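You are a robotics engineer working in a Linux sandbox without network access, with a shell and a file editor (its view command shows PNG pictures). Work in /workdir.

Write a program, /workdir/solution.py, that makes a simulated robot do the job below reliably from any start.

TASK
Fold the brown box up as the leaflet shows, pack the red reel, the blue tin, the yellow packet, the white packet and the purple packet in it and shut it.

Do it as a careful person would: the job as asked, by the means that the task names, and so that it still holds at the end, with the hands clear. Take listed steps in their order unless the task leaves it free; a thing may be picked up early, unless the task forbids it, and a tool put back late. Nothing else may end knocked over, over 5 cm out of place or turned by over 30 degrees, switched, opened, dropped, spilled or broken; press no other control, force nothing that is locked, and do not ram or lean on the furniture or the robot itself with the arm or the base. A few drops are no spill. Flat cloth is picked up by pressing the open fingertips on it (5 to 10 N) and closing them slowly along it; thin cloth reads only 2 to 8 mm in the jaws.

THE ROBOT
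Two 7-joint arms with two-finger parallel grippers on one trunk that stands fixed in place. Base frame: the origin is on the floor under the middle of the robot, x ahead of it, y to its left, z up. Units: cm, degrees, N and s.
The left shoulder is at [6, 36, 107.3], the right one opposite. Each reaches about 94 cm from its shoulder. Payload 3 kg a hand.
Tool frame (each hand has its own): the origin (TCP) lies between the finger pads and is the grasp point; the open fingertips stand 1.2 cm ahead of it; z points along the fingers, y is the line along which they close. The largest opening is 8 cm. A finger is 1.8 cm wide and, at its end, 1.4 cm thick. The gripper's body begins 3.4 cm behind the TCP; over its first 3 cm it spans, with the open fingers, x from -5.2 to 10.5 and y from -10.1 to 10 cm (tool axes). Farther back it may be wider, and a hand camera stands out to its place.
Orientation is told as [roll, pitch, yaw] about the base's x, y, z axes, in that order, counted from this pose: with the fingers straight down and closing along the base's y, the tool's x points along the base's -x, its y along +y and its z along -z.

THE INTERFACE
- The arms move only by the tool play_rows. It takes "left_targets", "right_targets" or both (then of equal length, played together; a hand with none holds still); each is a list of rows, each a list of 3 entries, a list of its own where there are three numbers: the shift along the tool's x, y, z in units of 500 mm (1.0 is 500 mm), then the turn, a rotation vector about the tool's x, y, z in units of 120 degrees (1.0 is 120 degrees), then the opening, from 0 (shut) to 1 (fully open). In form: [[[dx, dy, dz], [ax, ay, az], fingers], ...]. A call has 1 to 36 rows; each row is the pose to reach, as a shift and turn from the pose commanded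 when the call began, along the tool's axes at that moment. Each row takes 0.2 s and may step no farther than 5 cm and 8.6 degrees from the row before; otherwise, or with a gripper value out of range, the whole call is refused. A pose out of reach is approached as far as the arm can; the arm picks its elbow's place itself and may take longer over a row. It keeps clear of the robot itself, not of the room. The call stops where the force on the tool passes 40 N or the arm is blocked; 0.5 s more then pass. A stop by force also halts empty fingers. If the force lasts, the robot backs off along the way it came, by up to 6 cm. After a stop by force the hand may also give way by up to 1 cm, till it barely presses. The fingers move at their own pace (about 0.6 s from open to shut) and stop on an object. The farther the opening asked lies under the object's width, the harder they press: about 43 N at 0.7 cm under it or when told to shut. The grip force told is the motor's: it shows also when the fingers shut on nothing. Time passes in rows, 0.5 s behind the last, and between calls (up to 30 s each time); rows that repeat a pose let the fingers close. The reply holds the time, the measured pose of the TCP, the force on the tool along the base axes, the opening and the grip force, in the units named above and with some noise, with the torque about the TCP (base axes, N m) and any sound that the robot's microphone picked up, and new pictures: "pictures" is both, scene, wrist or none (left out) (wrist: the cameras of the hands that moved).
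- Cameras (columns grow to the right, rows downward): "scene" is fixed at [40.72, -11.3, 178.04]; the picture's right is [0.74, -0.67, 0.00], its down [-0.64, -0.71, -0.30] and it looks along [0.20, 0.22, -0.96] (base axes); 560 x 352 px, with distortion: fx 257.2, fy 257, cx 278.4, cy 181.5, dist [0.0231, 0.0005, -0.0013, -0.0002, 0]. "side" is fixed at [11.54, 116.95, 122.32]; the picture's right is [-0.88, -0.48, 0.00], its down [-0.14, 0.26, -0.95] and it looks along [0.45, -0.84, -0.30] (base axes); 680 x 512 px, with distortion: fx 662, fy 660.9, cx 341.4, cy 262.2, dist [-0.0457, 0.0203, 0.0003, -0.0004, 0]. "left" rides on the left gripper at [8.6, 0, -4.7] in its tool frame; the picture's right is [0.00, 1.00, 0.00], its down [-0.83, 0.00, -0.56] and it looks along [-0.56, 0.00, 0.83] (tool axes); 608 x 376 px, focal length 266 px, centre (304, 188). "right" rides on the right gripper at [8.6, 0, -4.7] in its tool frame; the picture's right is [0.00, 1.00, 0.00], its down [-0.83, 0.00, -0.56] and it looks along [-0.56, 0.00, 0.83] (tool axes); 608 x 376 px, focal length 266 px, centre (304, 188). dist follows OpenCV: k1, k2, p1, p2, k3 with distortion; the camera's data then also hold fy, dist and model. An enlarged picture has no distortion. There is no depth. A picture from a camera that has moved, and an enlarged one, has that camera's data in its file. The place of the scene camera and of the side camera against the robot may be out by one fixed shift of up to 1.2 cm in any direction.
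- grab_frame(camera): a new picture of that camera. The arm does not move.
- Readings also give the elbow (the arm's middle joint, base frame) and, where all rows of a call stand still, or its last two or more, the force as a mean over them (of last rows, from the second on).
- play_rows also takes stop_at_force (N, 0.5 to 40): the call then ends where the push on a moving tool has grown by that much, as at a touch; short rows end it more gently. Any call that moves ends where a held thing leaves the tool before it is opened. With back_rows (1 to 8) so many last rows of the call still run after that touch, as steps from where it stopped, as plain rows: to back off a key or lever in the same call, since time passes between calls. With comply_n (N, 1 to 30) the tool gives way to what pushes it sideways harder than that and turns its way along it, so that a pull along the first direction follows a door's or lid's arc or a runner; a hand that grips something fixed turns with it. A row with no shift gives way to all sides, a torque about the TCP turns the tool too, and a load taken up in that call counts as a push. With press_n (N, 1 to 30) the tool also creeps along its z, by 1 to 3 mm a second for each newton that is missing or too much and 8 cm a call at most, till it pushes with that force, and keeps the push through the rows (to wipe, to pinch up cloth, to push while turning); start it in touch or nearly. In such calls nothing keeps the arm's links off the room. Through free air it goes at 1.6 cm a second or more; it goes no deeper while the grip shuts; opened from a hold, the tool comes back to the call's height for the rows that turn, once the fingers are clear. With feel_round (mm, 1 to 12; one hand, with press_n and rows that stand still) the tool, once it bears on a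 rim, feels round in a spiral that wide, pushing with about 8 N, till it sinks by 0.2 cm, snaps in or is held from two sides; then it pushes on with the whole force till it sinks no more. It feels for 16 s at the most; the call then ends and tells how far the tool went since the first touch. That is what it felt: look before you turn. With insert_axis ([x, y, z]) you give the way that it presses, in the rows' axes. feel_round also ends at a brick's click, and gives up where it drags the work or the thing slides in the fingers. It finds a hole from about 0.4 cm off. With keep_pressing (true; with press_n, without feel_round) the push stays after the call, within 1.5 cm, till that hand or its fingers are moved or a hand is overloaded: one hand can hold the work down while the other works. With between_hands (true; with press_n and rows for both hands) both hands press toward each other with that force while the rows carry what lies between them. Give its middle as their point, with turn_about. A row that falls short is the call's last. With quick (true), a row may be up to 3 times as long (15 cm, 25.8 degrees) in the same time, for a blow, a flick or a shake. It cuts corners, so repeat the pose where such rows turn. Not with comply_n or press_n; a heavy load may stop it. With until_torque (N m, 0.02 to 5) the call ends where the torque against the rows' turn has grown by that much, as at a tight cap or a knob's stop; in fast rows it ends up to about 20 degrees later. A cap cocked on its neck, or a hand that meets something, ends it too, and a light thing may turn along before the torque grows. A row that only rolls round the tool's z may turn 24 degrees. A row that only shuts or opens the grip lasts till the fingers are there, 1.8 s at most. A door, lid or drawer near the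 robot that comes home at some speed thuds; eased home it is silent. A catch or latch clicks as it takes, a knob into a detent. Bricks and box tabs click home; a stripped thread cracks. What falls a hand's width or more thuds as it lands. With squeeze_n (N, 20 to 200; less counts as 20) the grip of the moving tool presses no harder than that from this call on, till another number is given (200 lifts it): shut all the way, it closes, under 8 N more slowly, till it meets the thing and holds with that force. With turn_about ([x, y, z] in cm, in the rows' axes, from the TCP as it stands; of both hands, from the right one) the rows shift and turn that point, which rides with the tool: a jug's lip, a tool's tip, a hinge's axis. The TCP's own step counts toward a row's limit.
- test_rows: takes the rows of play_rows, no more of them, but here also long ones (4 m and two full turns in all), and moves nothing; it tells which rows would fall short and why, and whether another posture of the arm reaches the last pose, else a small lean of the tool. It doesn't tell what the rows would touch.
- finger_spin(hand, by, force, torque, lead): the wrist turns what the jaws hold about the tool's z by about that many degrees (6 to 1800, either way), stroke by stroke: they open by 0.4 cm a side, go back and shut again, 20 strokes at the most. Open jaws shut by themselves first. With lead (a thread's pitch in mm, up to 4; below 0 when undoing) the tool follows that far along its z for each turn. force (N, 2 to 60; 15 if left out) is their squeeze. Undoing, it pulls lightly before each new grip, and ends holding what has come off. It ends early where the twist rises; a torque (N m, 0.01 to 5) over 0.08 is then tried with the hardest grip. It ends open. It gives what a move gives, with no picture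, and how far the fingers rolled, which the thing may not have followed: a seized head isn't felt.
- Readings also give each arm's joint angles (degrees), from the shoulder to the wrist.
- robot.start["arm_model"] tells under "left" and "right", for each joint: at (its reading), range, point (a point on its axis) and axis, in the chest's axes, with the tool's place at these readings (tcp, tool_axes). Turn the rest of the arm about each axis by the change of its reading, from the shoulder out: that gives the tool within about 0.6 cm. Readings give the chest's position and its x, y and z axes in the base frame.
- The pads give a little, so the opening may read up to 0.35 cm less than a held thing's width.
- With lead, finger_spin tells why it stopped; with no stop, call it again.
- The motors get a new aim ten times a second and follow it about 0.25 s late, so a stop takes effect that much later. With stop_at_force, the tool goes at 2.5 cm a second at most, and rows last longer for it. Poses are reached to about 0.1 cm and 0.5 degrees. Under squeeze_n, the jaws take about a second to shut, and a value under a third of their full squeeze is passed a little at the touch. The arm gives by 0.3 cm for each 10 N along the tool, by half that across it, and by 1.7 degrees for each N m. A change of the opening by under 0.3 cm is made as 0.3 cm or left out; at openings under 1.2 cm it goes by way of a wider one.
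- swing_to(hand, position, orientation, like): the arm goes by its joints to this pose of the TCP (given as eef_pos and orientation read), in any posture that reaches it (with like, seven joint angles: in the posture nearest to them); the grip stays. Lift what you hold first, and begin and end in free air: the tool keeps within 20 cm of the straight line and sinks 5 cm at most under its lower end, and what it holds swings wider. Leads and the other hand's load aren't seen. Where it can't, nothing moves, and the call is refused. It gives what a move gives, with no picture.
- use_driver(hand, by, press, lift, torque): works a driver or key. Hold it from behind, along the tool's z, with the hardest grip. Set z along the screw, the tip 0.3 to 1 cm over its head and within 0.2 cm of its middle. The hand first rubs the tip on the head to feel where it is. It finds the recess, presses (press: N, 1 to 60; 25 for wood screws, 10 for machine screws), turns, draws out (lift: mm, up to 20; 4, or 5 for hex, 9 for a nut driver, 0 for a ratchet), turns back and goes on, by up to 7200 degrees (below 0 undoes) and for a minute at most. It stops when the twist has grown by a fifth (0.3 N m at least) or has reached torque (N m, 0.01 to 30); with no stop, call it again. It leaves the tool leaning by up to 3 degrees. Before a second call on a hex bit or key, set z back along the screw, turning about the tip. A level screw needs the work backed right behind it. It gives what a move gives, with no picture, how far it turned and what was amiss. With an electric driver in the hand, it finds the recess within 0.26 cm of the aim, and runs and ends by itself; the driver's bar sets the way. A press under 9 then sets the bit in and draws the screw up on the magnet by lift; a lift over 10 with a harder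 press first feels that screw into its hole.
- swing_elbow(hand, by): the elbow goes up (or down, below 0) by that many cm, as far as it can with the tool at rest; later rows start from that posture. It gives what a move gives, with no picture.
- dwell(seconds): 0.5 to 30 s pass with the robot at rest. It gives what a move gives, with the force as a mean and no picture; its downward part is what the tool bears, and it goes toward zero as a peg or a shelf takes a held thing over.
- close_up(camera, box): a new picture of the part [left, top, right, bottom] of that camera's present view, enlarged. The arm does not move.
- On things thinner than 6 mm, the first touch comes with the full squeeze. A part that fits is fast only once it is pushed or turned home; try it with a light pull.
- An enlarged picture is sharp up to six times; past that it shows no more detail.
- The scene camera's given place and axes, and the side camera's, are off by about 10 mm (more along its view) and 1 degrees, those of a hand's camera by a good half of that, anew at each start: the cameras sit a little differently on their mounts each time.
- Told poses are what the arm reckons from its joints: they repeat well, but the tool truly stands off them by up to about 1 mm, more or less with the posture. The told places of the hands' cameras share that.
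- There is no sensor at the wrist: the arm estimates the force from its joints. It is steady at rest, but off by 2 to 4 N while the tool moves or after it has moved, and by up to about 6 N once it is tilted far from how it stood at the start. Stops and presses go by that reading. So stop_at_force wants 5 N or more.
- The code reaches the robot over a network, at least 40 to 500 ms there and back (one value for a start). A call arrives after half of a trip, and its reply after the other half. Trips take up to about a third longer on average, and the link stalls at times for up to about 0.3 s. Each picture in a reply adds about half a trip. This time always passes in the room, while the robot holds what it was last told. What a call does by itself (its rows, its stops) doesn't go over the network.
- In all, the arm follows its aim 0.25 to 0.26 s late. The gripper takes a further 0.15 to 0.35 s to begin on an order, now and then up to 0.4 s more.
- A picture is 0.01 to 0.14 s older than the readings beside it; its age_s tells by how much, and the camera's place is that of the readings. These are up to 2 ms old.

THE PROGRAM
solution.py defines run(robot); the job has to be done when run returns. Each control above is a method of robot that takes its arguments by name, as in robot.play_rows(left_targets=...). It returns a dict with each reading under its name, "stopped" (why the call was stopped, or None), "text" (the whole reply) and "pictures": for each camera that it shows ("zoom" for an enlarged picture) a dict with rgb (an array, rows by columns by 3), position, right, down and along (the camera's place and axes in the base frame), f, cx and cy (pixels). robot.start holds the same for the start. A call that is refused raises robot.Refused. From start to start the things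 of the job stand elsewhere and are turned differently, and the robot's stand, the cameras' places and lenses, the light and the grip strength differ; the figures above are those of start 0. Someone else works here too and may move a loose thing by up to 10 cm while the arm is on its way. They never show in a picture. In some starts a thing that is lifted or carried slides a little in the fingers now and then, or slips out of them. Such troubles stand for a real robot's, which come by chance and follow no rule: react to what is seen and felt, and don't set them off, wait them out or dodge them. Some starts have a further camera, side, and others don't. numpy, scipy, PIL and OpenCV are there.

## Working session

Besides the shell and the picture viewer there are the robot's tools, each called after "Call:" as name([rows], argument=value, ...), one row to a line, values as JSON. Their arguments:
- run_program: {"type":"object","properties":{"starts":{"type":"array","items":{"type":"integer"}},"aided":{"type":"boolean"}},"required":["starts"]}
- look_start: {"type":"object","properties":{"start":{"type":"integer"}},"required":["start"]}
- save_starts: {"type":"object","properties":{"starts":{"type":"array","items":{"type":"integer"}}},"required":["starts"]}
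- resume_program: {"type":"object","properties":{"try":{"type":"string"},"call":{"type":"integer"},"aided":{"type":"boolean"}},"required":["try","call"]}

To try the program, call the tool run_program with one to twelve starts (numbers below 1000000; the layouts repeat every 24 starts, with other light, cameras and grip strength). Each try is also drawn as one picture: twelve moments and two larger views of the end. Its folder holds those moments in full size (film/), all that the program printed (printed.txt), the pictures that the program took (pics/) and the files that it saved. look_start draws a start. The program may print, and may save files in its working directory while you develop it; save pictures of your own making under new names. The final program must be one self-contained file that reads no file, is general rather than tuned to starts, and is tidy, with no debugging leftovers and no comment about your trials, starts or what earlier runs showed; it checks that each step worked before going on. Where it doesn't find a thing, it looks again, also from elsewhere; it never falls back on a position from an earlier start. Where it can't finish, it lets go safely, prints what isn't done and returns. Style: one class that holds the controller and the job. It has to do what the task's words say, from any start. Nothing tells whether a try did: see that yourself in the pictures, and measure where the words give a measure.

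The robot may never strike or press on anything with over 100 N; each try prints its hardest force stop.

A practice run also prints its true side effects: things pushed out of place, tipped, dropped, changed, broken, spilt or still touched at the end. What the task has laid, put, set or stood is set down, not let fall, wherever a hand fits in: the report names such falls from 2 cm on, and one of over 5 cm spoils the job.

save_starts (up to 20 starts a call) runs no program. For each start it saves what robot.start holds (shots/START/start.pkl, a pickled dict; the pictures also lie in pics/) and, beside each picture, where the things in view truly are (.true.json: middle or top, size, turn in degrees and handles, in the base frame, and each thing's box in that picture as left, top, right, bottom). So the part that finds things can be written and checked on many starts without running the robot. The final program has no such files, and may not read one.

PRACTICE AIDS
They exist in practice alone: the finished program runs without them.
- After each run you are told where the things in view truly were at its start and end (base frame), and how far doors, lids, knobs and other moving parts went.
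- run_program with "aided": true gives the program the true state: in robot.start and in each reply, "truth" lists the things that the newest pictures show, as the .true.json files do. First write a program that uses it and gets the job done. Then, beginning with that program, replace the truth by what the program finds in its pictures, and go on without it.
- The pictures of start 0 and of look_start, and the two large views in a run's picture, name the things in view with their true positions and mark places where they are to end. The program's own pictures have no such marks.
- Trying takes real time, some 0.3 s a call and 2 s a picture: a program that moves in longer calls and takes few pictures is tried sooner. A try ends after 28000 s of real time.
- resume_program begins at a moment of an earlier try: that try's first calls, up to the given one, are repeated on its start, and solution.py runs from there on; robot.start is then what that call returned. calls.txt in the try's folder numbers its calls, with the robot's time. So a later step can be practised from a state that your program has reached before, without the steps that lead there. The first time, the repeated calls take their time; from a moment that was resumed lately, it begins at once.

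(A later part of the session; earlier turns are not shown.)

```bash
cd /workdir && cat dev/build.py dev/wrap.py dev/tr.sh dev/rep.py; cat dev/dry.py; cat dev/off.py; ls dev runs | head -150
```

```text
#!/usr/bin/env python3
"""build.py [final | key=value ...]: first= last= trace=a,b dump=0 guard=0 resume=run:index extra=file"""
import sys,glob,zlib,base64,pickle
src=''.join(open(f).read() for f in sorted(glob.glob('/workdir/dev/src/*.py')))
if 'final' not in sys.argv:
    o=dict(a.split('=') for a in sys.argv[1:]); state=None; first=int(o.get('first',0))
    if 'resume' in o:
        r,i=o['resume'].split(':'); raw=open(f'/workdir/runs/{r}/state{int(i):02d}.pkl','rb').read(); n,first,_=pickle.loads(raw); print('resume',r,'call',n); state=base64.b64encode(zlib.compress(raw)).decode()
    src+=open('/workdir/dev/wrap.py').read()+f"FIRST,LAST,TRACE,DUMP,GUARD={first},{o.get('last')},{[t for t in o.get('trace','').split(',') if t]},{o.get('dump',1)},{o.get('guard',0)}\nSTATE={state!r}\n"
    if 'extra' in o: src+=open(o['extra']).read()
open('/workdir/solution.py','w').write(src); compile(src,'solution.py','exec')


# ======== dev wrapper (not part of the final program) ========
import re, os, math, pickle, base64, traceback, json, builtins
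np.set_printoptions(suppress=True, linewidth=200, precision=2)
def log(*a):
    with open('log.txt', 'a') as f: f.write(' '.join(str(x) for x in a) + '\n')
def hand_boxes(w):
    B=[(-2.2,2.2,-10.1,10.1,-6,-3.4),(-3.1,3.1,-10.1,10.1,-10,-6),(-5.2,-3,-1.3,1.3,-8.5,-4.5),(7.3,10.6,-1.4,1.4,-8.5,-5.2),(3,7.3,-.6,.6,-10.3,-7.3),(-4.2,4.2,-8.8,4.2,-15,-10),(-1,1,4,10,-12.5,-10),(-4.5,4.5,-4.5,4.5,-25,-15)]
    for k in(1,-1): B+=[(-.9,.9,*sorted((k*w/2,k*(w/2+1.18))),-.8,1.2),(-1.05,1.05,*sorted((k*w/2,k*(w/2+2.6))),-3.4,-.8)]
    return np.array(B).reshape(-1,3,2)
_G=np.array([(a,b,c) for a in(0,.5,1) for b in np.linspace(0,1,7) for c in(0,.5,1)])
def cloud(w):
    B=hand_boxes(w); return (B[:,None,:,0]+_G[None]*(B[:,None,:,1]-B[:,None,:,0])).reshape(-1,3)
def gap(a,b):
    if np.linalg.norm(a[0]-b[0])>45: return 9
    out=[]
    for (p,R,w),(q,S,v) in((a,b),(b,a)):
        P=(cloud(w)@R.T+p-q)@S; B=hand_boxes(v); D=np.maximum(B[None,:,:,0]-P[:,None],P[:,None]-B[None,:,:,1])
        out.append((np.linalg.norm(np.maximum(D,0),axis=2)+np.minimum(D.max(2),0)).min())
    return min(out)
KEEP=('arms','mounts','tints','table','edge','ground','leaflet','box','angles','items')
def where():
    return '/'.join(f'{f.name}' for f in traceback.extract_stack() if hasattr(BoxPacker,f.name) and f.name not in('work','attempt','move','go','call','plan_rows','fold'))
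ab=lambda n:''.join(w[0] if w in('left','right') else w[:2].title() for w in n[10:].split())
class Dev(BoxPacker):
    lastbox=None; count=[]; fresh=(); seen2={}; n=0; trace=(); digits=0
    def __init__(s,robot):
        if STATE and 'arm_model' not in robot.start: robot.start['arm_model']=None
        super().__init__(robot); s.T={}; s.seen={}; s.dumps=0; s.upd(robot.start)
    def upd(s,r):
        for t in r.get('truth') or []:
            o=s.T.get(t['name']); s.T[t['name']]=t; w=where()
            if o and (t['name']=='brown box' or t['name'] in ITEMS and not s.inbox(o)) and math.dist(o['centre'][:2],t['centre'][:2])>1.5 and not any(k in w for k in('slide','put','drag','push_on')): log(f"   #{s.n} MOVED {t['name']} {o['centre']} -> {t['centre']} in {w}")
        if r.get('truth'): s.fresh={t['name'] for t in r['truth']}
    def inbox(s,t): b=s.T.get('brown box'); return b and math.dist(b['centre'][:2],t['centre'][:2])<11
    def call(s,control,**a):
        r=super().call(control,**a); s.n+=1; s.upd(r)
        extra=[l for l in r['text'].split('\n') if l.strip() and not l.startswith(('t:','left_','right_','chest','left joints','right joints','stops so far','picture','Picture'))]
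        note=re.sub(r'; the commanded pose.*|\(the readings.*?\)|the force on the tool |, approached as far as the arm can','',' | '.join(extra))[:170] if control!='grab_frame' else ''
        if note: log(f'   #{s.n} ! {where()}:',note)
        if control!='grab_frame':
            F=max(np.linalg.norm(r[h+'_contact_force']) for h in HANDS)
            if F>34: log(f'   #{s.n} force {F:.0f} in {where()}')
            if s.box is not None and s.table:
                line=f"#{s.n} t{r['t']:.0f} {where().split('/',1)[-1]}:{[f.lineno for f in traceback.extract_stack() if hasattr(BoxPacker,f.name) and f.name not in('move','go','call','grip','wait','lift','astride')][-1]}"
                for h in HANDS:
                    if h+'_targets' in a or a.get('hand')==h or control=='dwell':
                        p,R=s.measured(h); q=s.reading[h+'_joint angles']
                        line+=f" {h[0].upper()}({','.join(f'{v:.1f}' for v in s.to_box(p+R@TIP))}) F{','.join(f'{v:.0f}' for v in np.array(r[h+'_contact_force'])@s.box_axes())} w{r[h+'_width']:.1f} e{s.elbow_angle(h,q):.0f}"+(f' q{np.round(q).astype(int).tolist()}' if 'reach' in note else '')
                ch={k:t['now'] for k,t in s.T.items() if 'now' in t and k in s.fresh and abs(t['now']-s.seen2.get(k,0))>1.4}; s.seen2.update(ch); b=s.T.get('brown box')
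                if b and (b['centre'],b['yaw'],b['tilt'])!=s.lastbox: s.lastbox=(b['centre'],b['yaw'],b['tilt']); line+=' B'+','.join(map(str,[*b['centre'],round(b['yaw']),b['tilt']]))
                with open('trace.txt','a') as f: f.write(line+' '+' '.join(f'{ab(k)}={v:.0f}' for k,v in sorted(ch.items()))+(' ! '+note[:70] if note else '')+'\n')
            if 'passed its limit' in note or 'blocked' in note:
                for c in ('scene','left','right'): s.call('grab_frame',camera=c)
        return r
    def plan_rows(s,paths,step):
        rows=super().plan_rows(paths,step)
        if GUARD:
            g=min((gap(*[{**s.goal,**row}[h] for h in HANDS]),i) for i,row in enumerate(rows))
            if g[0]<1: log(f'   #{s.n+1} hands {g[0]:.1f} apart, row {g[1]}/{len(rows)} in {where()}')
            if s.edge:
                low=min([c[c[:,0]>s.edge-.3][:,2].min(initial=200) for row in rows for p,R,w in row.values() if p[2]<s.table+9 for c in[cloud(w)[:8*len(_G)]@R.T+p]],default=200)-s.table
                if low<.2: log(f'   #{s.n+1} body {low:.1f} over table in {where()}')
        return rows
    def tr(s,tag='',grab=False):
        if grab: s.call('grab_frame',camera='scene')
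        ch={k:t['now'] for k,t in s.T.items() if 'now' in t and abs(t['now']-s.seen.get(k,0))>(.15 if s.digits else .9)}; s.seen.update(ch)
        b=s.T.get('brown box',{})
        log(f"  #{s.n} t{s.reading['t']:.0f} {tag}",*([b.get('centre'),b.get('yaw'),b.get('tilt')] if b else []),' '.join(f'{ab(k)}={v:.{s.digits}f}' for k,v in sorted(ch.items())))
    def snap(s,*c):
        P=super().snap(*c); s.raw=[({k:p[k] for k in('rgb','position','right','down','along','f','fy','cx','cy','dist','camera') if k in p}) for p in P]
        if DUMP:
            s.dumps+=1
            pickle.dump(dict(pics=s.raw,reading={k:v for k,v in s.reading.items() if k not in('pictures','truth')},T=s.T,where=where(),step=s.step,state={k:getattr(s,k) for k in KEEP if k not in('ground','leaflet')}),open(f'snap{s.dumps:03d}.pkl','wb'))
        return P
    def fit_box(s,*a,**k):
        c=super().fit_box(*a,**k); s.count=(s.count+[c])[-2:]; return c
    def look(s,*a,**k):
        P=super().look(*a,**k); s.tr(f'look {s.box} n{s.count}'); return P
    def search_item(s,n):
        log('   search',n); super().search_item(n); log('   found',s.items[n],s.T.get(n,{}).get('centre'))
    def withdraw(s):
        import sys; log(f'  #{s.n} WITHDRAW',sys.exc_info()[1],[f.name for f in traceback.extract_tb(sys.exc_info()[2])][-6:]); s.tr(''); return super().withdraw()
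    def refine_item(s,n,*a,**k):
        ok=super().refine_item(n,*a,**k); t=s.T.get(n); log(f'   #{s.n} {where().split("/")[-2]} {n}',ok,s.items[n],*([t['centre'],t['yaw'],t['tilt']] if t else [])); return ok
    def survey(s):
        super().survey(); s.tr(f'survey {s.box} table {s.table:.2f} edge {s.edge:.2f} n{s.count}'); log('  ',*[f'{n[0]}{p.round(0)}' for n,p in s.items.items()])
    def measure(s,name,P,m):
        a=super().measure(name,P,m); t=s.T.get('brown box '+{'front':'front wall','back':'back wall','flap':'lid flap'}.get(name,name.replace('far','left').replace('near','right').replace('wing','lid wing')))
        log(f"   measure {name} {a}",*([t['now']] if t and t['name'] in s.fresh else [])); return a
    def steps(s):
        def wrapped(i,name,step):
            def f():
                s.step=name
                if not os.path.exists(f'state{i:02d}.pkl'): pickle.dump((s.n,i,{k:getattr(s,k) for k in KEEP}),open(f'state{i:02d}.pkl','wb'))
                log(f"== {i} {name} (call {s.n}, t {s.reading['t']:.0f})"); open('trace.txt','a').write(f'== {i} {name}\n'); step()
            return name,f
        return [wrapped(i,*x) for i,x in enumerate(super().steps())][FIRST:LAST]
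def run(robot):
    d=Dev(robot); d.trace=TRACE
    if STATE:
        import zlib; d.n,_,st=pickle.loads(zlib.decompress(base64.b64decode(STATE))); vars(d).update(st)
    try: MAIN(d)
    except Exception: log(traceback.format_exc()); raise
    log(f"END call {d.n} t {d.reading['t']:.0f}")
MAIN=lambda d:d.work()
#!/bin/bash
# tr.sh run_start step [nth try] [max lines] [grep -v pattern]
awk -v s="$2" -v k="${3:-1}" '/^==/{on=($2==s && ++n==k)} on' /workdir/runs/$1/trace.txt | grep -v "${5:-look}" | sed -E 's/^(#[0-9]+) t[0-9]+ [a-z_\/]*\/([a-z_]+:)/\1 \2/; s/stopped in row/stop/; s/changed by as much as was asked/touch/; s/-0([, ])/0\1/g' | cut -c1-${W:-190} | head -${4:-30}
"""rep.py RUN: compact summary of each start's log"""
import sys,glob,re,os
for d in sorted(glob.glob(f'/workdir/runs/{sys.argv[1]}_start*')):
    L=open(d+'/log.txt').read().split('\n') if os.path.exists(d+'/log.txt') else []
    print('##',d.split('/')[-1],open(d+'/printed.txt').read().strip()[-150:])
    step=None; M=[]
    for l in L:
        if l.startswith('=='):
            k=l.split()[1]
            if k==step: print('  RETRY',l[3:])
            step=k
        elif 'measure' in l and '!' not in l: M.append('/'.join(re.findall(r'-?\d+(?=\.|\b)',re.sub(r'\.\d+','',l))))
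        elif 'survey' in l and '!' not in l: print(' ',l.strip()[:75])
        elif re.search(r'WITHDRAW|MOVED|search|False|Traceback|Error|END|hands|body|force \d|!',l) and not re.search(r'click, click|feel_table: stopped|(roll_front|fold_ear).*held thing',l): print(f'  [{step}]',re.sub(r'; the commanded pose.*|\(the readings.*','',l.strip())[:170])
    print('  angles',' '.join(M))
"""geometry dry run with a fake robot: dry.py layout"""
import sys,os,pickle,types,glob,subprocess
sys.path.insert(0,'/workdir/dev'); os.chdir('/workdir'); from sum import truth
src=''.join(open(f).read() for f in sorted(glob.glob('dev/src/*.py')))+open('dev/wrap.py').read()+'FIRST,LAST,TRACE,DUMP,GUARD,STATE=1,None,[],0,1,None\n'
exec(src)
def log(*a):
    if not str(a[0]).startswith('==') or not os.environ.get('Q'): print(*a)
class Fake:
    class Refused(Exception): pass
    def __init__(s,n):
        s.start=pickle.load(open(f'/workdir/shots/{n}/start.pkl','rb')); s.r=dict(s.start); s.r['text']='click'; s.r['stopped']=None; s.far={}; s.q={h:np.array([-64,28,88,132,-37,53,-43.]) for h in HANDS}; s.bad={}
    def play_rows(s,**a):
        for h in HANDS:
            rows=a.get(h+'_targets')
            if not rows: continue
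            p=np.array(s.r[h+'_eef_pos']); R=Rotation.from_euler('xyz',s.r[h+'_orientation'],degrees=True).as_matrix()@DOWN
            prev=np.zeros(3),Rotation.identity()
            for d,t,w in rows:
                cur=np.array(d)*50,Rotation.from_rotvec(np.array(t)*120,degrees=True)
                assert np.linalg.norm(cur[0]-prev[0])<5 and np.degrees((prev[1].inv()*cur[1]).magnitude())<8.6; prev=cur
                q=p+R@cur[0]; S=R@cur[1].as_matrix(); v=q-S[:,2]*20.7-(6,36*HANDS[h],107.3); ax=v@S[:,2]; rad=np.linalg.norm(v-ax*S[:,2])
                reach=np.hypot(ax,rad-8.8); k=(h,where())
                if reach>70.3 and reach>s.far.get(k,0)+.3: s.far[k]=reach; print(f'   reach {reach:.1f}',*k)
                if IK:
                    def m(j):
                        t,Rj,_=s.d.linkage(h,j); return [*(t-q),*(Rotation.from_matrix(Rj@S.T).as_rotvec(degrees=True)/2),(BoxPacker.elbow_angle(s.d,h,j)-30)/10]
                    j=s.q[h]=least_squares(m,s.q[h],method='lm',max_nfev=40).x; lo,hi=np.transpose(s.d.arms[h]['range']); mg=np.minimum(j-lo,hi-j); mg[[0,2]]=99
                    if mg.min()<min(14,s.bad.get((s.d.step,h),(99,))[0]): s.bad[(s.d.step,h)]=(round(mg.min()),k[1],'J%d'%(mg.argmin()+1),j.round())
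            s.r[h+'_eef_pos']=q; s.r[h+'_orientation']=Rotation.from_matrix(S@DOWN).as_euler('xyz',degrees=True); s.r[h+'_width']=w*8; N=len(rows)
        s.r['t']+=N*.2+.8; return dict(s.r)
    def dwell(s,seconds): s.r['t']+=seconds; return dict(s.r)
PARTS=['palm','body','block','camera','arm','flange','plug','wrist','tip','finger','tip','finger']
def panel_points(c):
    c=c.reshape(2,-1,3).mean(0); m=c.mean(0); E=np.concatenate([np.linspace(a,b,int(np.linalg.norm(a-b)/.4)+2) for a,b in zip(c,np.roll(c,-1,0))])
    return np.concatenate([E]+[(m+(E-m)*k)[::3] for k in(.8,.55,.3)])
class Dry(Dev):
    near={}
    def plan_rows(s,paths,step):
        rows=super().plan_rows(paths,step); w=where()
        if not os.environ.get('GEO') or not s.edge: return rows
        act=[n for n in PANELS if s.step.endswith('the '+n)]+['back']*s.step.startswith('shut')
        if 'look' in w or 'lay_out' in w: act=[]
        if w.endswith('shut/travel') or w.endswith('ear/travel'): act=[]
        for n,(par,*_) in PANELS.items():
            if par in act: act.append(n)
        P={n:s.to_base(panel_points(c)) for n,c in solids(s.angles).items() if n not in act}
        for row in rows:
            for h,(p,R,o) in row.items():
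                B=hand_boxes(o)
                for n,pts in P.items():
                    L=(pts-p)@R; D=np.maximum(B[None,:,:,0]-L[:,None],L[:,None]-B[None,:,:,1]); d=(np.linalg.norm(np.maximum(D,0),axis=2)+np.minimum(D.max(2),0)).min(0)-.15
                    for k in np.flatnonzero(d<.35):
                        if PARTS[k]!='tip' or w.endswith('travel'): key=(s.step,w.split('/')[-1],h,PARTS[k],n); s.near[key]=min(s.near.get(key,9),d[k])
                C=(cloud(o)@R.T+p).reshape(len(B),-1,3); d=np.maximum(C[...,2]-s.table,s.edge-C[...,0]).min(1)
                for k in np.flatnonzero(d<.5):
                    if PARTS[k]!='tip': key=(s.step,w.split('/')[-1],h,PARTS[k],'TABLE'); s.near[key]=min(s.near.get(key,9),d[k])
        return rows
    def spread_elbow(s,h): pass
    def elbow_angle(s,h,j): return 30
    def snap(s,*c): return []
    def search_box(s,P): return s.box
    def fit_box(s,*a,**k): s.count=99; return 99
    def tr(s,*a): pass
    def refine_item(s,*a): return True
    def check_grip(s,*a): pass
    def packed(s,n): return True
    def measure(s,n,*a): return s.angles[n]
    def slide(s,n,h,plan,*a):
        w=plan(); print(f'   slide {n} {h} {w[0].round()} -> {w[-1].round()} {len(w)}'); super().slide(n,h,plan,*a)
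    def drag(s,p): print('   drag',p[0].round(),p[-1].round()); super().drag(p); s.box=p[0]+(p[-1]-p[0])/1.05
if __name__=='__main__':
  IK=os.environ.get('IK'); EDGE=os.environ.get('EDGE')
  LAST=int(sys.argv[1]) or None
  for n in map(int,sys.argv[2:]):
    T=truth(n); d=Dry(Fake(n)); d.table=74.; d.box=vec(*T['brown box']['centre'][:2],T['brown box']['yaw'])
    sc=d.develop('scene',d.robot.start['pictures']['scene']); d.edge=float(EDGE or d.find_edge([sc])); d.robot.d=d; d.step=''; d.map_table([sc])
    g=d.grid(); rows=d.ground[(g[:,0,0]>d.edge+5)&(g[:,0,0]<d.edge+40)].mean(0)>.2; d.ground=rows&(g[...,0]>d.edge)&~d.leaflet
    d.items={k:vec(*T[k]['centre'][:2],T[k]['yaw']) for k in ITEMS}; print('LAYOUT',n,round(d.edge,1)); os.chdir('/tmp')
    d.park(*HANDS); d.work(); os.chdir('/workdir')
    for k,v in d.near.items(): print('  near',*k,round(v,1))
    for k,v in d.robot.bad.items(): print('  limit',*k,*v)
"""offline helper: load(run, snapN) -> (module, BoxPacker with that state, developed pictures, dump)"""
import sys,glob,pickle,types,numpy as np
np.set_printoptions(suppress=True,linewidth=200,precision=2)
M=types.ModuleType('M'); exec(compile(''.join(open(f).read() for f in sorted(glob.glob('/workdir/dev/src/*.py'))),'prog','exec'),M.__dict__)
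def load(run,n):
    d=pickle.load(open(f'/workdir/runs/{run}/snap{n:03d}.pkl','rb'))
    p=M.BoxPacker(types.SimpleNamespace(start={**d['reading'],'arm_model':d['state']['arms']},Refused=KeyError))
    vars(p).update(d['state'])
    f=sorted(glob.glob(f'/workdir/runs/{run}/state*.pkl'))[-1]; st=pickle.load(open(f,'rb'))[2]; p.ground,p.leaflet=st['ground'],st['leaflet']
    return p,[p.develop(x['camera'],x) for x in d['pics']],d
from scipy.optimize import least_squares
from scipy.spatial.transform import Rotation
def ik(p,h,pose,elbow,seed=None):
    def m(q):
        t,R,_=p.linkage(h,q); return [*(t-pose[0]),*(Rotation.from_matrix(R@pose[1].T).as_rotvec(degrees=True)/2),(p.elbow_angle(h,q)-elbow)/10]
    k=M.HANDS[h]; r=least_squares(m,seed if seed is not None else [-40,40,70 if h=='left' else 70,120,-45,50,60]); return r.x,r.cost
dev:
build.py
dry.py
dump.py
e1.py
e10.py
e11.py
e12.py
e13.py
e14.py
e15.py
e16.py
e17.py
e18.py
e19.py
e2.py
e20.py
e21.py
e22.py
e3.py
e4.py
e5.py
e6.py
e7.py
e8.py
e9.py
geo.py
last.sh
lib.py
lib2.py
m0.png
m1.png
mont.py
off.py
ortho.py
outline.py
rep.py
s1.py
s2.py
s3.py
s4.py
s5.py
s6.py
src
sub.py
sum.py
t.png
t_cal.py
t_col.py
t_items.py
t_meas.py
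tile.py
tr.sh
wrap.py
x_abort.py
xt.py

runs:
003_start0
004_start0
005_start0
006_start0
007_start0
008_start0
009_start0
010_start0
011_start0
012_start18
013_start18
014_start18
015_start18
016_start18
017_start18
018_start18
019_start18
020_start18
021_start18
022_start18
023_start18
024_start18
025_start18
026_start18
027_start18
028_start18
029_start18
030_start18
031_start18
032_start18
033_start18
034_start18
035_start18
036_start18
037_start18
038_start18
039_start18
040_start18
041_start18
042_start18
043_start18
044_start18
045_start12
045_start22
045_start4
045_start7
045_start8
045_start9
046_start22
046_start4
046_start9
047_start18
047_start9
048_start18
049_start18
050_start18
051_start18
052_start18
052_start9
053_start18
054_start18
054_start9
055_start9
056_start9
057_start9
058_start9
059_start9
060_start9
061_start9
062_start9
063_start9
064_start9
065_start9
066_start0
066_start13
066_start16
066_start22
066_start4
066_start7
067_start25
067_start26
067_start27
067_start29
067_start30
067_start32
067_start34
067_start35
```

```bash
cd /workdir && cat dev/sub.py; python3 dev/rep.py 067 | cut -c1-200 | head -120
```

```text
import glob
def sub(old,new,count=1):
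    hits=[f for f in sorted(glob.glob('/workdir/dev/src/*.py')) if old in open(f).read()]
    assert len(hits)==1 and (count==0 or open(hits[0]).read().count(old)==count),(old[:60],hits)
    s=open(hits[0]).read(); open(hits[0],'w').write(s.replace(old,new))
def cut(start,end,new):
    """replace from `start` up to (not including) `end`"""
    hits=[f for f in sorted(glob.glob('/workdir/dev/src/*.py')) if start in open(f).read()]
    assert len(hits)==1,(start,hits)
    s=open(hits[0]).read(); i=s.index(start); j=s.index(end,i+1) if end else len(s); open(hits[0],'w').write(s[:i]+new+s[j:])
## 067_start25 pack the yellow packet, pack the purple packet, pack the white packet, pack the red reel, pack the blue tin, shut the box, push the box onto the table
  #23 t44 survey [ 69.37  -9.52 188.86] table 74.01 edge 51.15 n[1788] [69.4,
  [2] #75 MOVED brown box [55.9, 1.7, 74.2] -> [58.1, 1.8, 80.5] in bend_far
  [2] #76 MOVED brown box [58.1, 1.8, 80.5] -> [60.7, 1.8, 83.2] in bend_far
  [2] #78 MOVED brown box [60.7, 1.8, 83.2] -> [56.8, 1.8, 78.3] in bend_far
  [9] #202 WITHDRAW induced ['attempt', 'f', 'fold', 'roll_front', 'latch']
  RETRY 9 fold the front (call 206, t 547)
  [9] #223 ! roll_front/latch_front: stopped in row 8 (left hand): passed its limit at 45 N
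  [9] #226 WITHDRAW a hand was stopped ['roll_front', 'latch', 'latch_front', 'astride', 'go', 'move']
  RETRY 9 fold the front (call 230, t 598)
  [9] #330 ! roll_front/latch_front: stopped in row 10 (left hand): passed its limit at 43 N
  [9] #337 ! roll_front/latch_front: stopped in row 8 (left hand): changed by as much as was asked
  [9] #340 ! roll_front/latch_front: stopped in row 9 (left hand): changed by as much as was asked
  [9] #346 ! roll_front/latch_front: stopped in row 10 (left hand): changed by as much as was asked
  [9] #358 ! roll_front/latch_front: stopped in row 11 (left hand): changed by as much as was asked
  [9] #359 WITHDRAW the tabs don't click into their slots ['attempt', 'f', 'fold', 'roll_front', 'latch', 'latch_front']
  RETRY 9 fold the front (call 363, t 882)
  [9] #379 ! roll_front/latch_front: stopped in row 6 (left hand): passed its limit at 43 N
  [9] #382 WITHDRAW a hand was stopped ['roll_front', 'latch', 'latch_front', 'astride', 'go', 'move']
  [9] END call 386 t 932
  angles 20 84/80 80 88/83 88/85 92 92 52/51 52/51 52/51
## 067_start26 pack the yellow packet, pack the purple packet, pack the white packet, pack the red reel, pack the blue tin, shut the box, push the box onto the table
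  #23 t34 survey [ 65.61  -5.07 162.73] table 74.05 edge 46.25 n[1837] [65.6,
  [2] #72 MOVED brown box [50.7, 2.1, 74.2] -> [53.0, 2.2, 80.5] in bend_far
  [2] #73 MOVED brown box [53.0, 2.2, 80.5] -> [55.5, 2.2, 83.0] in bend_far
  [2] #75 MOVED brown box [55.5, 2.2, 83.0] -> [51.7, 2.2, 78.3] in bend_far
  [6] #122 ! fold_ear/travel: left hand out of reach: row 13 (row 13: the arm would meet the robot's body; short by 1.0 cm and 1.0 degrees)
  [6] #126 ! fold_ear: stopped in row 4 (right hand): passed its limit at 40 N
  [6] #129 WITHDRAW a hand was stopped ['attempt', 'f', 'fold', 'fold_ear', 'go', 'move']
  RETRY 6 fold the near front ear (call 133, t 292)
  [6] #134 ! look/look/travel: left hand out of reach: row 8 (row 8: joint 5, 6 at its end (1 is at the shoulder); short by 1.7 cm and 2.0 degrees)
  [9] #209 ! roll_front/latch_front: stopped in row 6 (left hand): passed its limit at 42 N
  [9] #212 WITHDRAW a hand was stopped ['roll_front', 'latch', 'latch_front', 'astride', 'go', 'move']
  RETRY 9 fold the front (call 216, t 467)
  [9] #231 force 36 in roll_front
  [9] #232 ! roll_front/latch_front: stopped in row 3 (left hand): passed its limit at 46 N
  [9] #235 WITHDRAW a hand was stopped ['roll_front', 'latch', 'latch_front', 'astride', 'go', 'move']
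  RETRY 9 fold the front (call 239, t 507)
  [9] #334 WITHDRAW the box can't be drawn to the table's edge ['attempt', 'f', 'fold', 'lay_out']
  RETRY 9 fold the front (call 338, t 656)
  [9] #433 WITHDRAW the box can't be drawn to the table's edge ['attempt', 'f', 'fold', 'lay_out']
  [9] END call 437 t 801
  angles 20 80/80 80 88/83 0/-0 84/82 96 100 52/50 52/51 48/47
## 067_start27 pack the yellow packet, pack the purple packet, pack the white packet, pack the red reel, pack the blue tin, shut the box, push the box onto the table
  #23 t41 survey [ 63.02  11.74 154.33] table 74.05 edge 46.17 n[1791] [63.0,
  [2] #72 MOVED brown box [50.7, 2.2, 74.2] -> [53.0, 2.2, 80.5] in bend_far
  [2] #73 MOVED brown box [53.0, 2.2, 80.5] -> [55.5, 2.2, 83.0] in bend_far
  [2] #75 MOVED brown box [55.5, 2.2, 83.0] -> [51.7, 2.2, 78.3] in bend_far
  [6] #122 ! fold_ear/travel: left hand out of reach: row 13 (row 13: the arm would meet the robot's body; short by 1.1 cm and 1.0 degrees)
  [9] #202 WITHDRAW induced ['attempt', 'f', 'fold', 'roll_front', 'latch']
  RETRY 9 fold the front (call 206, t 512)
  [9] #224 force 35 in roll_front/latch_front
  [9] #225 force 36 in roll_front/latch_front/wait
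  [9] #231 ! roll_front/latch_front: stopped in row 10 (left hand): changed by as much as was asked
  [9] #237 ! roll_front/latch_front: stopped in row 9 (left hand): changed by as much as was asked
  [9] #240 ! roll_front/latch_front: stopped in row 7 (left hand): changed by as much as was asked
  [9] #243 ! roll_front/latch_front: stopped in row 9 (left hand): changed by as much as was asked
  [9] #249 ! roll_front/latch_front: stopped in row 10 (left hand): changed by as much as was asked
  [9] #250 WITHDRAW the tabs don't click into their slots ['attempt', 'f', 'fold', 'roll_front', 'latch', 'latch_front']
  RETRY 9 fold the front (call 254, t 629)
  [9] #279 ! roll_front/latch_front: stopped in row 7 (left hand): passed its limit at 46 N
  [9] #282 WITHDRAW a hand was stopped ['roll_front', 'latch', 'latch_front', 'astride', 'go', 'move']
  RETRY 9 fold the front (call 286, t 692)
  [9] #340 ! roll_front/latch_front: stopped in row 10 (left hand): changed by as much as was asked
  [9] #344 ! roll_front/latch_front: stopped in row 8 (left hand): changed by as much as was asked
  [9] #347 ! roll_front/latch_front: stopped in row 9 (left hand): changed by as much as was asked
  [9] #353 ! roll_front/latch_front: stopped in row 9 (left hand): changed by as much as was asked
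  [9] #360 ! roll_front/latch_front: stopped in row 7 (left hand): changed by as much as was asked
  [9] #367 ! roll_front/latch_front: stopped in row 7 (left hand): changed by as much as was asked
  [9] #368 WITHDRAW the tabs don't click into their slots ['attempt', 'f', 'fold', 'roll_front', 'latch', 'latch_front']
  [9] END call 372 t 877
  angles 20 80/79 80 84/82 84/83 92 96 52/51 52/51 52/51
## 067_start29 pack the yellow packet, pack the purple packet, pack the white packet, pack the red reel, pack the blue tin, shut the box, push the box onto the table
  #23 t38 survey [ 62.29  -7.43 195.78] table 74.01 edge 46.03 n[1754] [62.3,
  [2] #61 MOVED brown box [50.6, 1.7, 74.2] -> [52.9, 1.8, 80.5] in bend_far
  [2] #62 MOVED brown box [52.9, 1.8, 80.5] -> [55.4, 1.8, 82.9] in bend_far
  [2] #64 MOVED brown box [55.4, 1.9, 82.9] -> [51.6, 1.8, 78.3] in bend_far
  [6] #123 ! fold_ear/travel: left hand out of reach: row 12 (row 12: the arm would meet the robot's body; short by 1.4 cm and 2.0 degrees)
  [8] #159 ! fold_ear/travel: stopped in row 16 (right hand): the arm was blocked (arm near the robot's body)
  [8] #162 WITHDRAW a hand was stopped ['attempt', 'f', 'fold', 'fold_ear', 'travel', 'move']
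  RETRY 8 fold the near back ear (call 166, t 368)
  [8] #171 ! fold_ear/travel: stopped in row 15 (right hand): the arm was blocked (arm near the robot's body)
  [8] #174 WITHDRAW a hand was stopped ['attempt', 'f', 'fold', 'fold_ear', 'travel', 'move']
  RETRY 8 fold the near back ear (call 178, t 383)
  [9] #218 ! roll_front/latch_front: stopped in row 8 (left hand): changed by as much as was asked
  [9] #222 ! roll_front/latch_front: stopped in row 7 (left hand): changed by as much as was asked
  [9] #225 ! roll_front/latch_front: stopped in row 9 (left hand): changed by as much as was asked
  [9] #228 ! roll_front/latch_front: stopped in row 7 (left hand): changed by as much as was asked
  [9] #231 ! roll_front/latch_front: stopped in row 10 (left hand): changed by as much as was asked
  [9] #234 ! roll_front/latch_front: stopped in row 7 (left hand): changed by as much as was asked
  [9] #237 ! roll_front/latch_front: stopped in row 10 (left hand): changed by as much as was asked
  [9] #240 ! roll_front/latch_front: stopped in row 7 (left hand): changed by as much as was asked
  [9] #243 ! roll_front/latch_front: stopped in row 10 (left hand): changed by as much as was asked
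  [9] #244 WITHDRAW the tabs don't click into their slots ['attempt', 'f', 'fold', 'roll_front', 'latch', 'latch_front']
  RETRY 9 fold the front (call 248, t 546)
  [9] #264 ! roll_front/latch_front: stopped in row 5 (left hand): passed its limit at 42 N
  [9] #267 WITHDRAW a hand was stopped ['roll_front', 'latch', 'latch_front', 'astride', 'go', 'move']
  RETRY 9 fold the front (call 271, t 588)
  [9] #298 ! roll_front/latch_front: stopped in row 10 (left hand): changed by as much as was asked
  [9] #302 ! roll_front/latch_front: stopped in row 7 (left hand): changed by as much as was asked
  [9] #305 ! roll_front/latch_front: stopped in row 9 (left hand): changed by as much as was asked
  [9] #308 ! roll_front/latch_front: stopped in row 7 (left hand): changed by as much as was asked
  [9] #311 ! roll_front/latch_front: stopped in row 10 (left hand): changed by as much as was asked
  [9] #314 ! roll_front/latch_front: stopped in row 7 (left hand): changed by as much as was asked
  [9] #317 ! roll_front/latch_front: stopped in row 10 (left hand): changed by as much as was asked
  [9] #320 ! roll_front/latch_front: stopped in row 7 (left hand): changed by as much as was asked
  [9] #323 ! roll_front/latch_front: stopped in row 10 (left hand): changed by as much as was asked
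  [9] #324 WITHDRAW the tabs don't click into their slots ['attempt', 'f', 'fold', 'roll_front', 'latch', 'latch_front']
  RETRY 9 fold the front (call 328, t 710)
  [9] #355 ! roll_front/latch_front: stopped in row 9 (left hand): changed by as much as was asked
  [9] #359 ! roll_front/latch_front: stopped in row 7 (left hand): changed by as much as was asked
  [10] #374 MOVED brown box [50.2, 2.1, 74.4] -> [52.7, 2.2, 80.8] in bend_far
  [10] #375 MOVED brown box [52.7, 2.2, 80.8] -> [55.5, 2.2, 83.0] in bend_far
  [10] #377 MOVED brown box [55.4, 2.2, 83.0] -> [51.2, 2.1, 78.7] in bend_far
  [14] #439 WITHDRAW the back doesn't stay folded ['attempt', 'f', 'fold']
  RETRY 14 fold the back (call 443, t 992)
  [14] #469 WITHDRAW the back doesn't stay folded ['attempt', 'f', 'fold']
  RETRY 14 fold the back (call 473, t 1060)
  [14] #498 WITHDRAW the back doesn't stay folded ['attempt', 'f', 'fold']
  RETRY 14 fold the back (call 502, t 1126)
```

```bash
cd /workdir && dev/tr.sh 067_start29 9 1 50; echo; dev/tr.sh 067_start29 4 1 30
```

```text
== 9 fold the front
#200 t429 travel:316 L(7.7,-22.4,11.1) F0,0,0 w0.0 e55 R(-10.7,6.3,10.8) F-2,2,-1 w4.1 e33 
#201 swing:362 L(7.8,-22.4,11.0) F1,-1,0 w0.0 e31 
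#202 t434 travel:323 L(7.7,-22.4,4.0) F1,0,0 w0.0 e35 R(-10.8,6.3,7.0) F-1,1,-2 w4.1 e33 
#203 t436 roll_front:1070 R(-10.8,6.3,1.3) F-1,0,-2 w4.1 e33 
#204 t438 roll_front:1071 R(-10.1,6.3,1.3) F-1,1,0 w0.3 e32 B50.3,1.8,74.2,-180,0 lSi=90
#205 t440 roll_front:1072 R(-10.2,6.2,1.3) F2,1,14 w0.3 e33 B50.3,1.9,74.2,-180,0 
#206 t447 roll_front:1077 L(7.7,-12.2,9.3) F1,-2,0 w0.0 e34 B50.4,1.8,74.2,-179,0 FrWa=67 InWa=7 lFrEa=88 WaTo=8
#207 t450 roll_front:1079 L(7.7,-22.3,5.1) F1,0,-1 w0.0 e35 B50.5,1.9,74.2,-180,0 FrWa=30 InWa=1 lFrEa=85 WaTo=1
#208 t454 travel:316 L(3.2,-23.2,10.9) F2,-1,-1 w0.0 e10 
#209 swing:362 L(3.3,-23.1,11.0) F2,-1,-1 w0.0 e29 
#210 t458 travel:323 L(3.2,-23.1,3.7) F0,-1,0 w0.0 e29 
#211 t462 roll_front:1081 L(3.2,-13.4,8.9) F1,-1,0 w5.5 e27 B50.4,1.8,74.2,-179,0 FrWa=80 InWa=4 lFrEa=89 rFrEa=87 WaTo=5
#212 t466 roll_front:1083 L(3.1,-7.6,5.8) F1,-5,6 w5.5 e26 B50.4,1.8,74.1,-179,0 FrWa=91 InWa=46 lFrEa=98 rFrEa=95 WaTo=29
#213 t468 roll_front:1084 L(3.1,-7.4,5.1) F1,-4,5 w5.5 e26 InWa=57 rSi=79
#214 t470 roll_front:1085 L(3.1,-7.9,5.1) F2,0,12 w5.5 e9 B50.5,1.8,74.1,-179,0 InWa=88 lFrEa=91 rFrEa=92 WaTo=20
#215 t472 roll_front:1087 L(3.0,-7.2,4.3) F2,0,15 w3.2 e9 B50.5,2.0,74.1,-180,0 InWa=102 rSi=82 WaTo=22
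#216 t473 roll_front:1088 L(2.9,-7.5,4.0) F3,1,20 w2.7 e9 FrWa=89 InWa=110 rFrEa=90 WaTo=24
#217 t476 latch_front:1100 L(3.0,-7.7,1.9) F-2,-1,7 w2.2 e9 InWa=115 rSi=87 WaTo=46
#218 t479 latch_front:1101 L(3.1,-7.5,1.4) F0,1,5 w3.2 e8 B50.6,2.1,74.1,180,0 InWa=110 WaTo=44 ! stop 8 (left hand): touch
#219 wait:1102 L(3.1,-7.6,1.4) F-1,4,3 w2.7 e8 R(-10.3,6.2,1.3) F-3,-1,2 w0.3 e33 InWa=114
#220 t484 latch_front:1103 L(3.2,-7.7,1.5) F-2,3,-2 w2.6 e9 B50.5,2.1,74.2,180,0 
#221 t488 latch_front:1105 L(3.2,-8.5,1.3) F0,1,-1 w0.9 e8 InWa=121 WaTo=58
#222 t490 latch_front:1106 L(3.2,-8.5,1.3) F1,-1,0 w0.9 e8 WaTo=60 ! stop 7 (left hand): touch
#223 grip:1107 L(3.2,-8.5,1.3) F-1,1,1 w3.0 e8 B50.5,2.2,74.1,180,0 InWa=114 WaTo=50
#224 t493 latch_front:1108 L(3.1,-8.3,1.6) F-1,2,-1 w3.0 e8 B50.6,2.3,74.2,179,0 InWa=112 WaTo=48
#225 t496 latch_front:1109 L(3.1,-8.2,1.3) F1,0,3 w3.0 e8 InWa=100 WaTo=60 ! stop 9 (left hand): touch
#226 t498 latch_front:1110 L(3.3,-8.4,1.4) F0,2,-2 w3.0 e8 InWa=104 WaTo=58
#227 t500 latch_front:1105 L(3.4,-8.5,1.3) F1,-1,0 w0.9 e8 B50.6,2.1,74.2,179,0 InWa=120 WaTo=59
#228 t502 latch_front:1106 L(3.4,-8.5,1.2) F3,-1,4 w0.9 e8  ! stop 7 (left hand): touch
#229 grip:1107 L(3.3,-8.5,1.3) F-1,2,1 w3.0 e8 B50.6,2.2,74.1,179,0 InWa=109 WaTo=55
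#230 t506 latch_front:1108 L(3.2,-8.3,1.6) F0,1,-1 w3.0 e8 B50.8,2.3,74.2,179,0 InWa=107 WaTo=53
#231 t509 latch_front:1109 L(3.1,-8.1,1.2) F1,-1,4 w3.0 e8 B50.7,2.3,74.2,178,0 InWa=92 WaTo=67 ! stop 10 (left hand): touch
#232 t510 latch_front:1110 L(3.2,-8.3,1.5) F-1,1,-1 w3.0 e8 InWa=97 WaTo=63
#233 t513 latch_front:1105 L(3.3,-8.4,1.3) F3,-3,0 w0.9 e8 B50.8,2.0,74.2,179,0 InWa=115 WaTo=65
#234 t515 latch_front:1106 L(3.2,-8.4,1.2) F0,0,-1 w0.9 e8  ! stop 7 (left hand): touch
#235 grip:1107 L(3.2,-8.4,1.3) F-1,1,0 w3.0 e8 B50.8,2.1,74.2,179,0 InWa=104 WaTo=61
#236 t519 latch_front:1108 L(3.2,-8.3,1.6) F0,1,-2 w3.0 e8 B50.8,2.2,74.2,178,0 InWa=102 WaTo=59
#237 t522 latch_front:1109 L(3.1,-8.1,1.2) F1,1,4 w3.0 e7 InWa=89 rSi=88 WaTo=72 ! stop 10 (left hand): touch
#238 t524 latch_front:1110 L(3.2,-8.3,1.4) F-1,1,-2 w3.0 e8 B50.9,2.2,74.2,178,0 InWa=94 WaTo=67
#239 t526 latch_front:1105 L(3.3,-8.4,1.2) F1,-2,0 w0.9 e8 B50.9,2.0,74.1,179,0 InWa=112 WaTo=68
#240 t529 latch_front:1106 L(3.3,-8.4,1.2) F1,0,0 w0.9 e8 B50.9,2.0,74.2,179,0  ! stop 7 (left hand): touch
#241 grip:1107 L(3.2,-8.4,1.2) F-1,1,0 w3.0 e8 InWa=100 WaTo=65
#242 t533 latch_front:1108 L(3.2,-8.3,1.6) F-1,2,-2 w3.0 e8 B51.0,2.1,74.2,178,0 WaTo=63
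#243 t535 latch_front:1109 L(3.1,-8.1,1.1) F0,0,7 w3.0 e7 InWa=86 WaTo=75 ! stop 10 (left hand): touch
#244 t537 latch_front:1110 L(3.2,-8.3,1.4) F-1,2,-2 w3.0 e8 InWa=93 WaTo=69
#245 grip:1265 L(3.2,-8.3,1.4) F-1,2,-1 w6.1 e8 FrWa=87 InWa=88 WaTo=58
#246 lift:1266 L(3.2,-8.4,10.6) F0,0,-2 w6.0 e6 B50.9,2.0,74.2,178,0 FrWa=52 InWa=69 lFrEa=87 rFrEa=85 rSi=83 WaTo=43
#247 grip:1265 R(-10.5,6.5,1.3) F0,0,-1 w3.3 e33 B50.9,2.0,74.1,178,0 lFrEa=85 lSi=82
#248 lift:1266 R(-10.5,6.5,11.5) F-2,0,-2 w3.3 e31 

== 4 fold the near side
#83 travel:316 L(-0.1,-16.9,10.9) F0,1,0 w0.0 e31 R(-0.1,23.0,10.8) F-1,1,-2 w0.0 e25 
#84 travel:323 L(-0.1,-17.0,1.3) F0,0,0 w0.0 e33 R(-0.0,23.0,1.3) F-1,1,-1 w0.0 e28 
#85 t199 drag:805 L(-0.1,-17.0,0.3) F2,-2,12 w0.0 e33 R(-0.0,23.0,0.3) F2,3,12 w0.0 e28 B50.7,1.6,74.2,-180,0 BaWa=0
#86 t201 drag:810 L(-0.3,-16.9,0.3) F-4,0,11 w0.0 e32 R(-0.3,23.1,0.3) F-7,4,12 w0.0 e27 B50.2,1.7,74.2,180,0 
#87 lift:811 L(-0.1,-17.0,10.8) F-2,0,-1 w0.0 e30 R(-0.0,23.0,10.8) F-1,0,-1 w0.0 e24 B50.0,1.7,74.2,180,0 BaWa=2
#92 travel:316 L(17.8,0.0,11.0) F-1,0,0 w3.1 e-10 R(-3.6,1.0,10.8) F-2,2,-2 w7.8 e45 
#93 swing:362 L(17.9,-0.0,11.1) F0,0,0 w3.1 e28 
#94 travel:323 L(17.9,-0.0,3.0) F-1,0,-1 w3.1 e35 R(-3.5,1.0,1.0) F-1,1,-2 w7.8 e46 
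#95 t217 crease:987 R(-3.6,0.9,0.3) F4,7,21 w7.8 e46 B50.1,1.8,74.1,180,0 
#96 t225 crease:988 L(8.1,0.0,3.1) F2,-1,3 w3.1 e34 B50.2,1.8,74.1,180,0 rBaEa=-2 rSi=130
#97 t226 crease:988 L(7.7,0.0,2.7) F3,-1,6 w3.1 e35 rBaEa=-4 rFrEa=-4 rSi=137
#98 wait:991 L(7.6,0.0,2.7) F3,0,5 w3.1 e35 R(-3.7,0.9,0.3) F0,4,19 w7.8 e45 rBaEa=-6 rFrEa=-6
#99 t235 crease:993 L(13.0,0.0,3.6) F-1,1,-2 w3.1 e33 B50.2,1.9,74.1,180,0 rBaEa=-1 rFrEa=-1 rSi=80
#100 t237 crease:995 L(13.9,-0.0,10.9) F0,0,-1 w3.1 e25 R(-3.6,1.0,10.8) F-1,1,-1 w7.8 e45 B50.1,1.8,74.1,180,0 
```

```bash
cd /workdir && dev/tr.sh 067_start29 14 1 24; grep -n "latch\|roll_front" runs/066_start4/log.txt | head; dev/tr.sh 067_start29 3 1 16
```

```text
== 14 fold the back
#421 t938 travel:316 L(0.1,-8.3,10.9) F1,-1,-1 w3.0 e15 R(8.1,32.6,11.5) F-1,0,-1 w0.0 e49 
#422 t940 travel:323 L(0.1,-8.2,7.0) F-1,-1,-1 w3.0 e17 R(8.0,32.6,3.5) F1,0,-2 w0.0 e46 
#423 t942 raise_back:1126 L(0.1,-8.2,1.6) F-1,-1,0 w3.0 e18 
#424 t944 raise_back:1127 L(-0.0,-8.1,1.0) F0,-1,14 w3.0 e18 
#425 t947 grip:1128 L(-0.0,-8.1,1.0) F2,-1,13 w0.9 e18 B50.6,1.7,74.2,-178,0 
#426 t951 raise_back:1129 R(8.0,29.1,4.1) F1,4,-1 w0.0 e45 B50.5,1.8,74.2,-179,0 Li=5 LiFl=61
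#427 t956 raise_back:1131 R(8.2,17.9,18.0) F3,0,-2 w0.0 e72 B50.5,1.7,74.4,-179,1 Li=11 LiFl=22
#428 t959 raise_back:1132 R(8.0,13.1,4.9) F1,1,-2 w0.0 e73 B50.5,1.7,74.2,-179,0 BaWa=56 Li=7
#429 t961 raise_back:1133 R(8.0,12.2,2.7) F2,1,-2 w0.0 e74 
#430 t964 raise_back:1134 R(7.9,9.1,4.3) F3,7,-2 w0.0 e72 B50.4,1.9,74.4,-180,2 BaWa=91 rBaEa=93 rSi=89
#431 t969 wait:1135 L(-0.1,-8.3,1.0) F1,-6,12 w0.9 e18 R(7.9,9.0,4.3) F2,6,-2 w0.0 e72 B50.4,1.9,74.4,-180,1 
#432 t976 raise_back:1136 R(8.1,35.6,9.6) F1,-1,-2 w0.0 e49 B50.5,1.8,74.1,-179,0 
#433 t978 grip:1137 L(-0.1,-8.2,1.0) F0,0,-1 w4.1 e18 B50.5,1.7,74.1,-179,0 
#434 t980 lift:1138 L(0.1,-8.3,10.8) F-1,-1,-2 w4.1 e15 
#440 grip:1265 L(-2.2,-15.7,20.8) F0,1,-1 w8.0 e12 
#441 lift:1266 L(-2.2,-15.7,20.8) F0,1,-1 w8.0 e12 
#442 grip:1265 R(-1.5,30.1,21.4) F-2,0,-1 w8.0 e18 
#443 lift:1266 R(-1.5,30.1,21.4) F-2,1,-1 w8.0 e18 
44:   #210 ! roll_front/latch_front: stopped in row 7 (left hand): the held thing left the tool; the commanded pose is now the measured one
45:   #215 ! roll_front/latch_front: heard: click, click
== 3 fold the far side
#72 travel:316 L(2.4,1.0,10.8) F-1,-1,0 w8.0 e23 R(-17.1,5.0,10.7) F0,1,-2 w3.1 e55 
#73 travel:323 L(2.4,1.0,1.0) F1,-1,-1 w8.0 e25 R(-17.1,5.0,2.8) F-1,0,0 w3.1 e56 
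#74 t171 crease:987 L(2.4,1.0,0.3) F6,-7,22 w7.9 e25 B50.7,1.6,74.1,-179,0 
#75 t176 crease:988 R(-7.7,5.0,2.9) F-2,1,3 w3.1 e60 B50.7,1.6,74.1,-180,0 BaWa=4 lBaEa=-5 lFrEa=-5 lSi=137
#76 wait:991 L(2.3,1.1,0.3) F5,-5,22 w7.9 e25 R(-7.7,5.0,2.8) F-2,1,3 w3.1 e60 
#77 t185 crease:993 R(-13.2,4.9,3.9) F0,0,-1 w3.1 e56 lBaEa=-2 lFrEa=-1 lSi=80
#78 t187 crease:995 L(2.5,1.0,10.7) F0,0,-1 w8.0 e23 R(-14.2,5.0,10.8) F1,1,-1 w3.1 e56 
```

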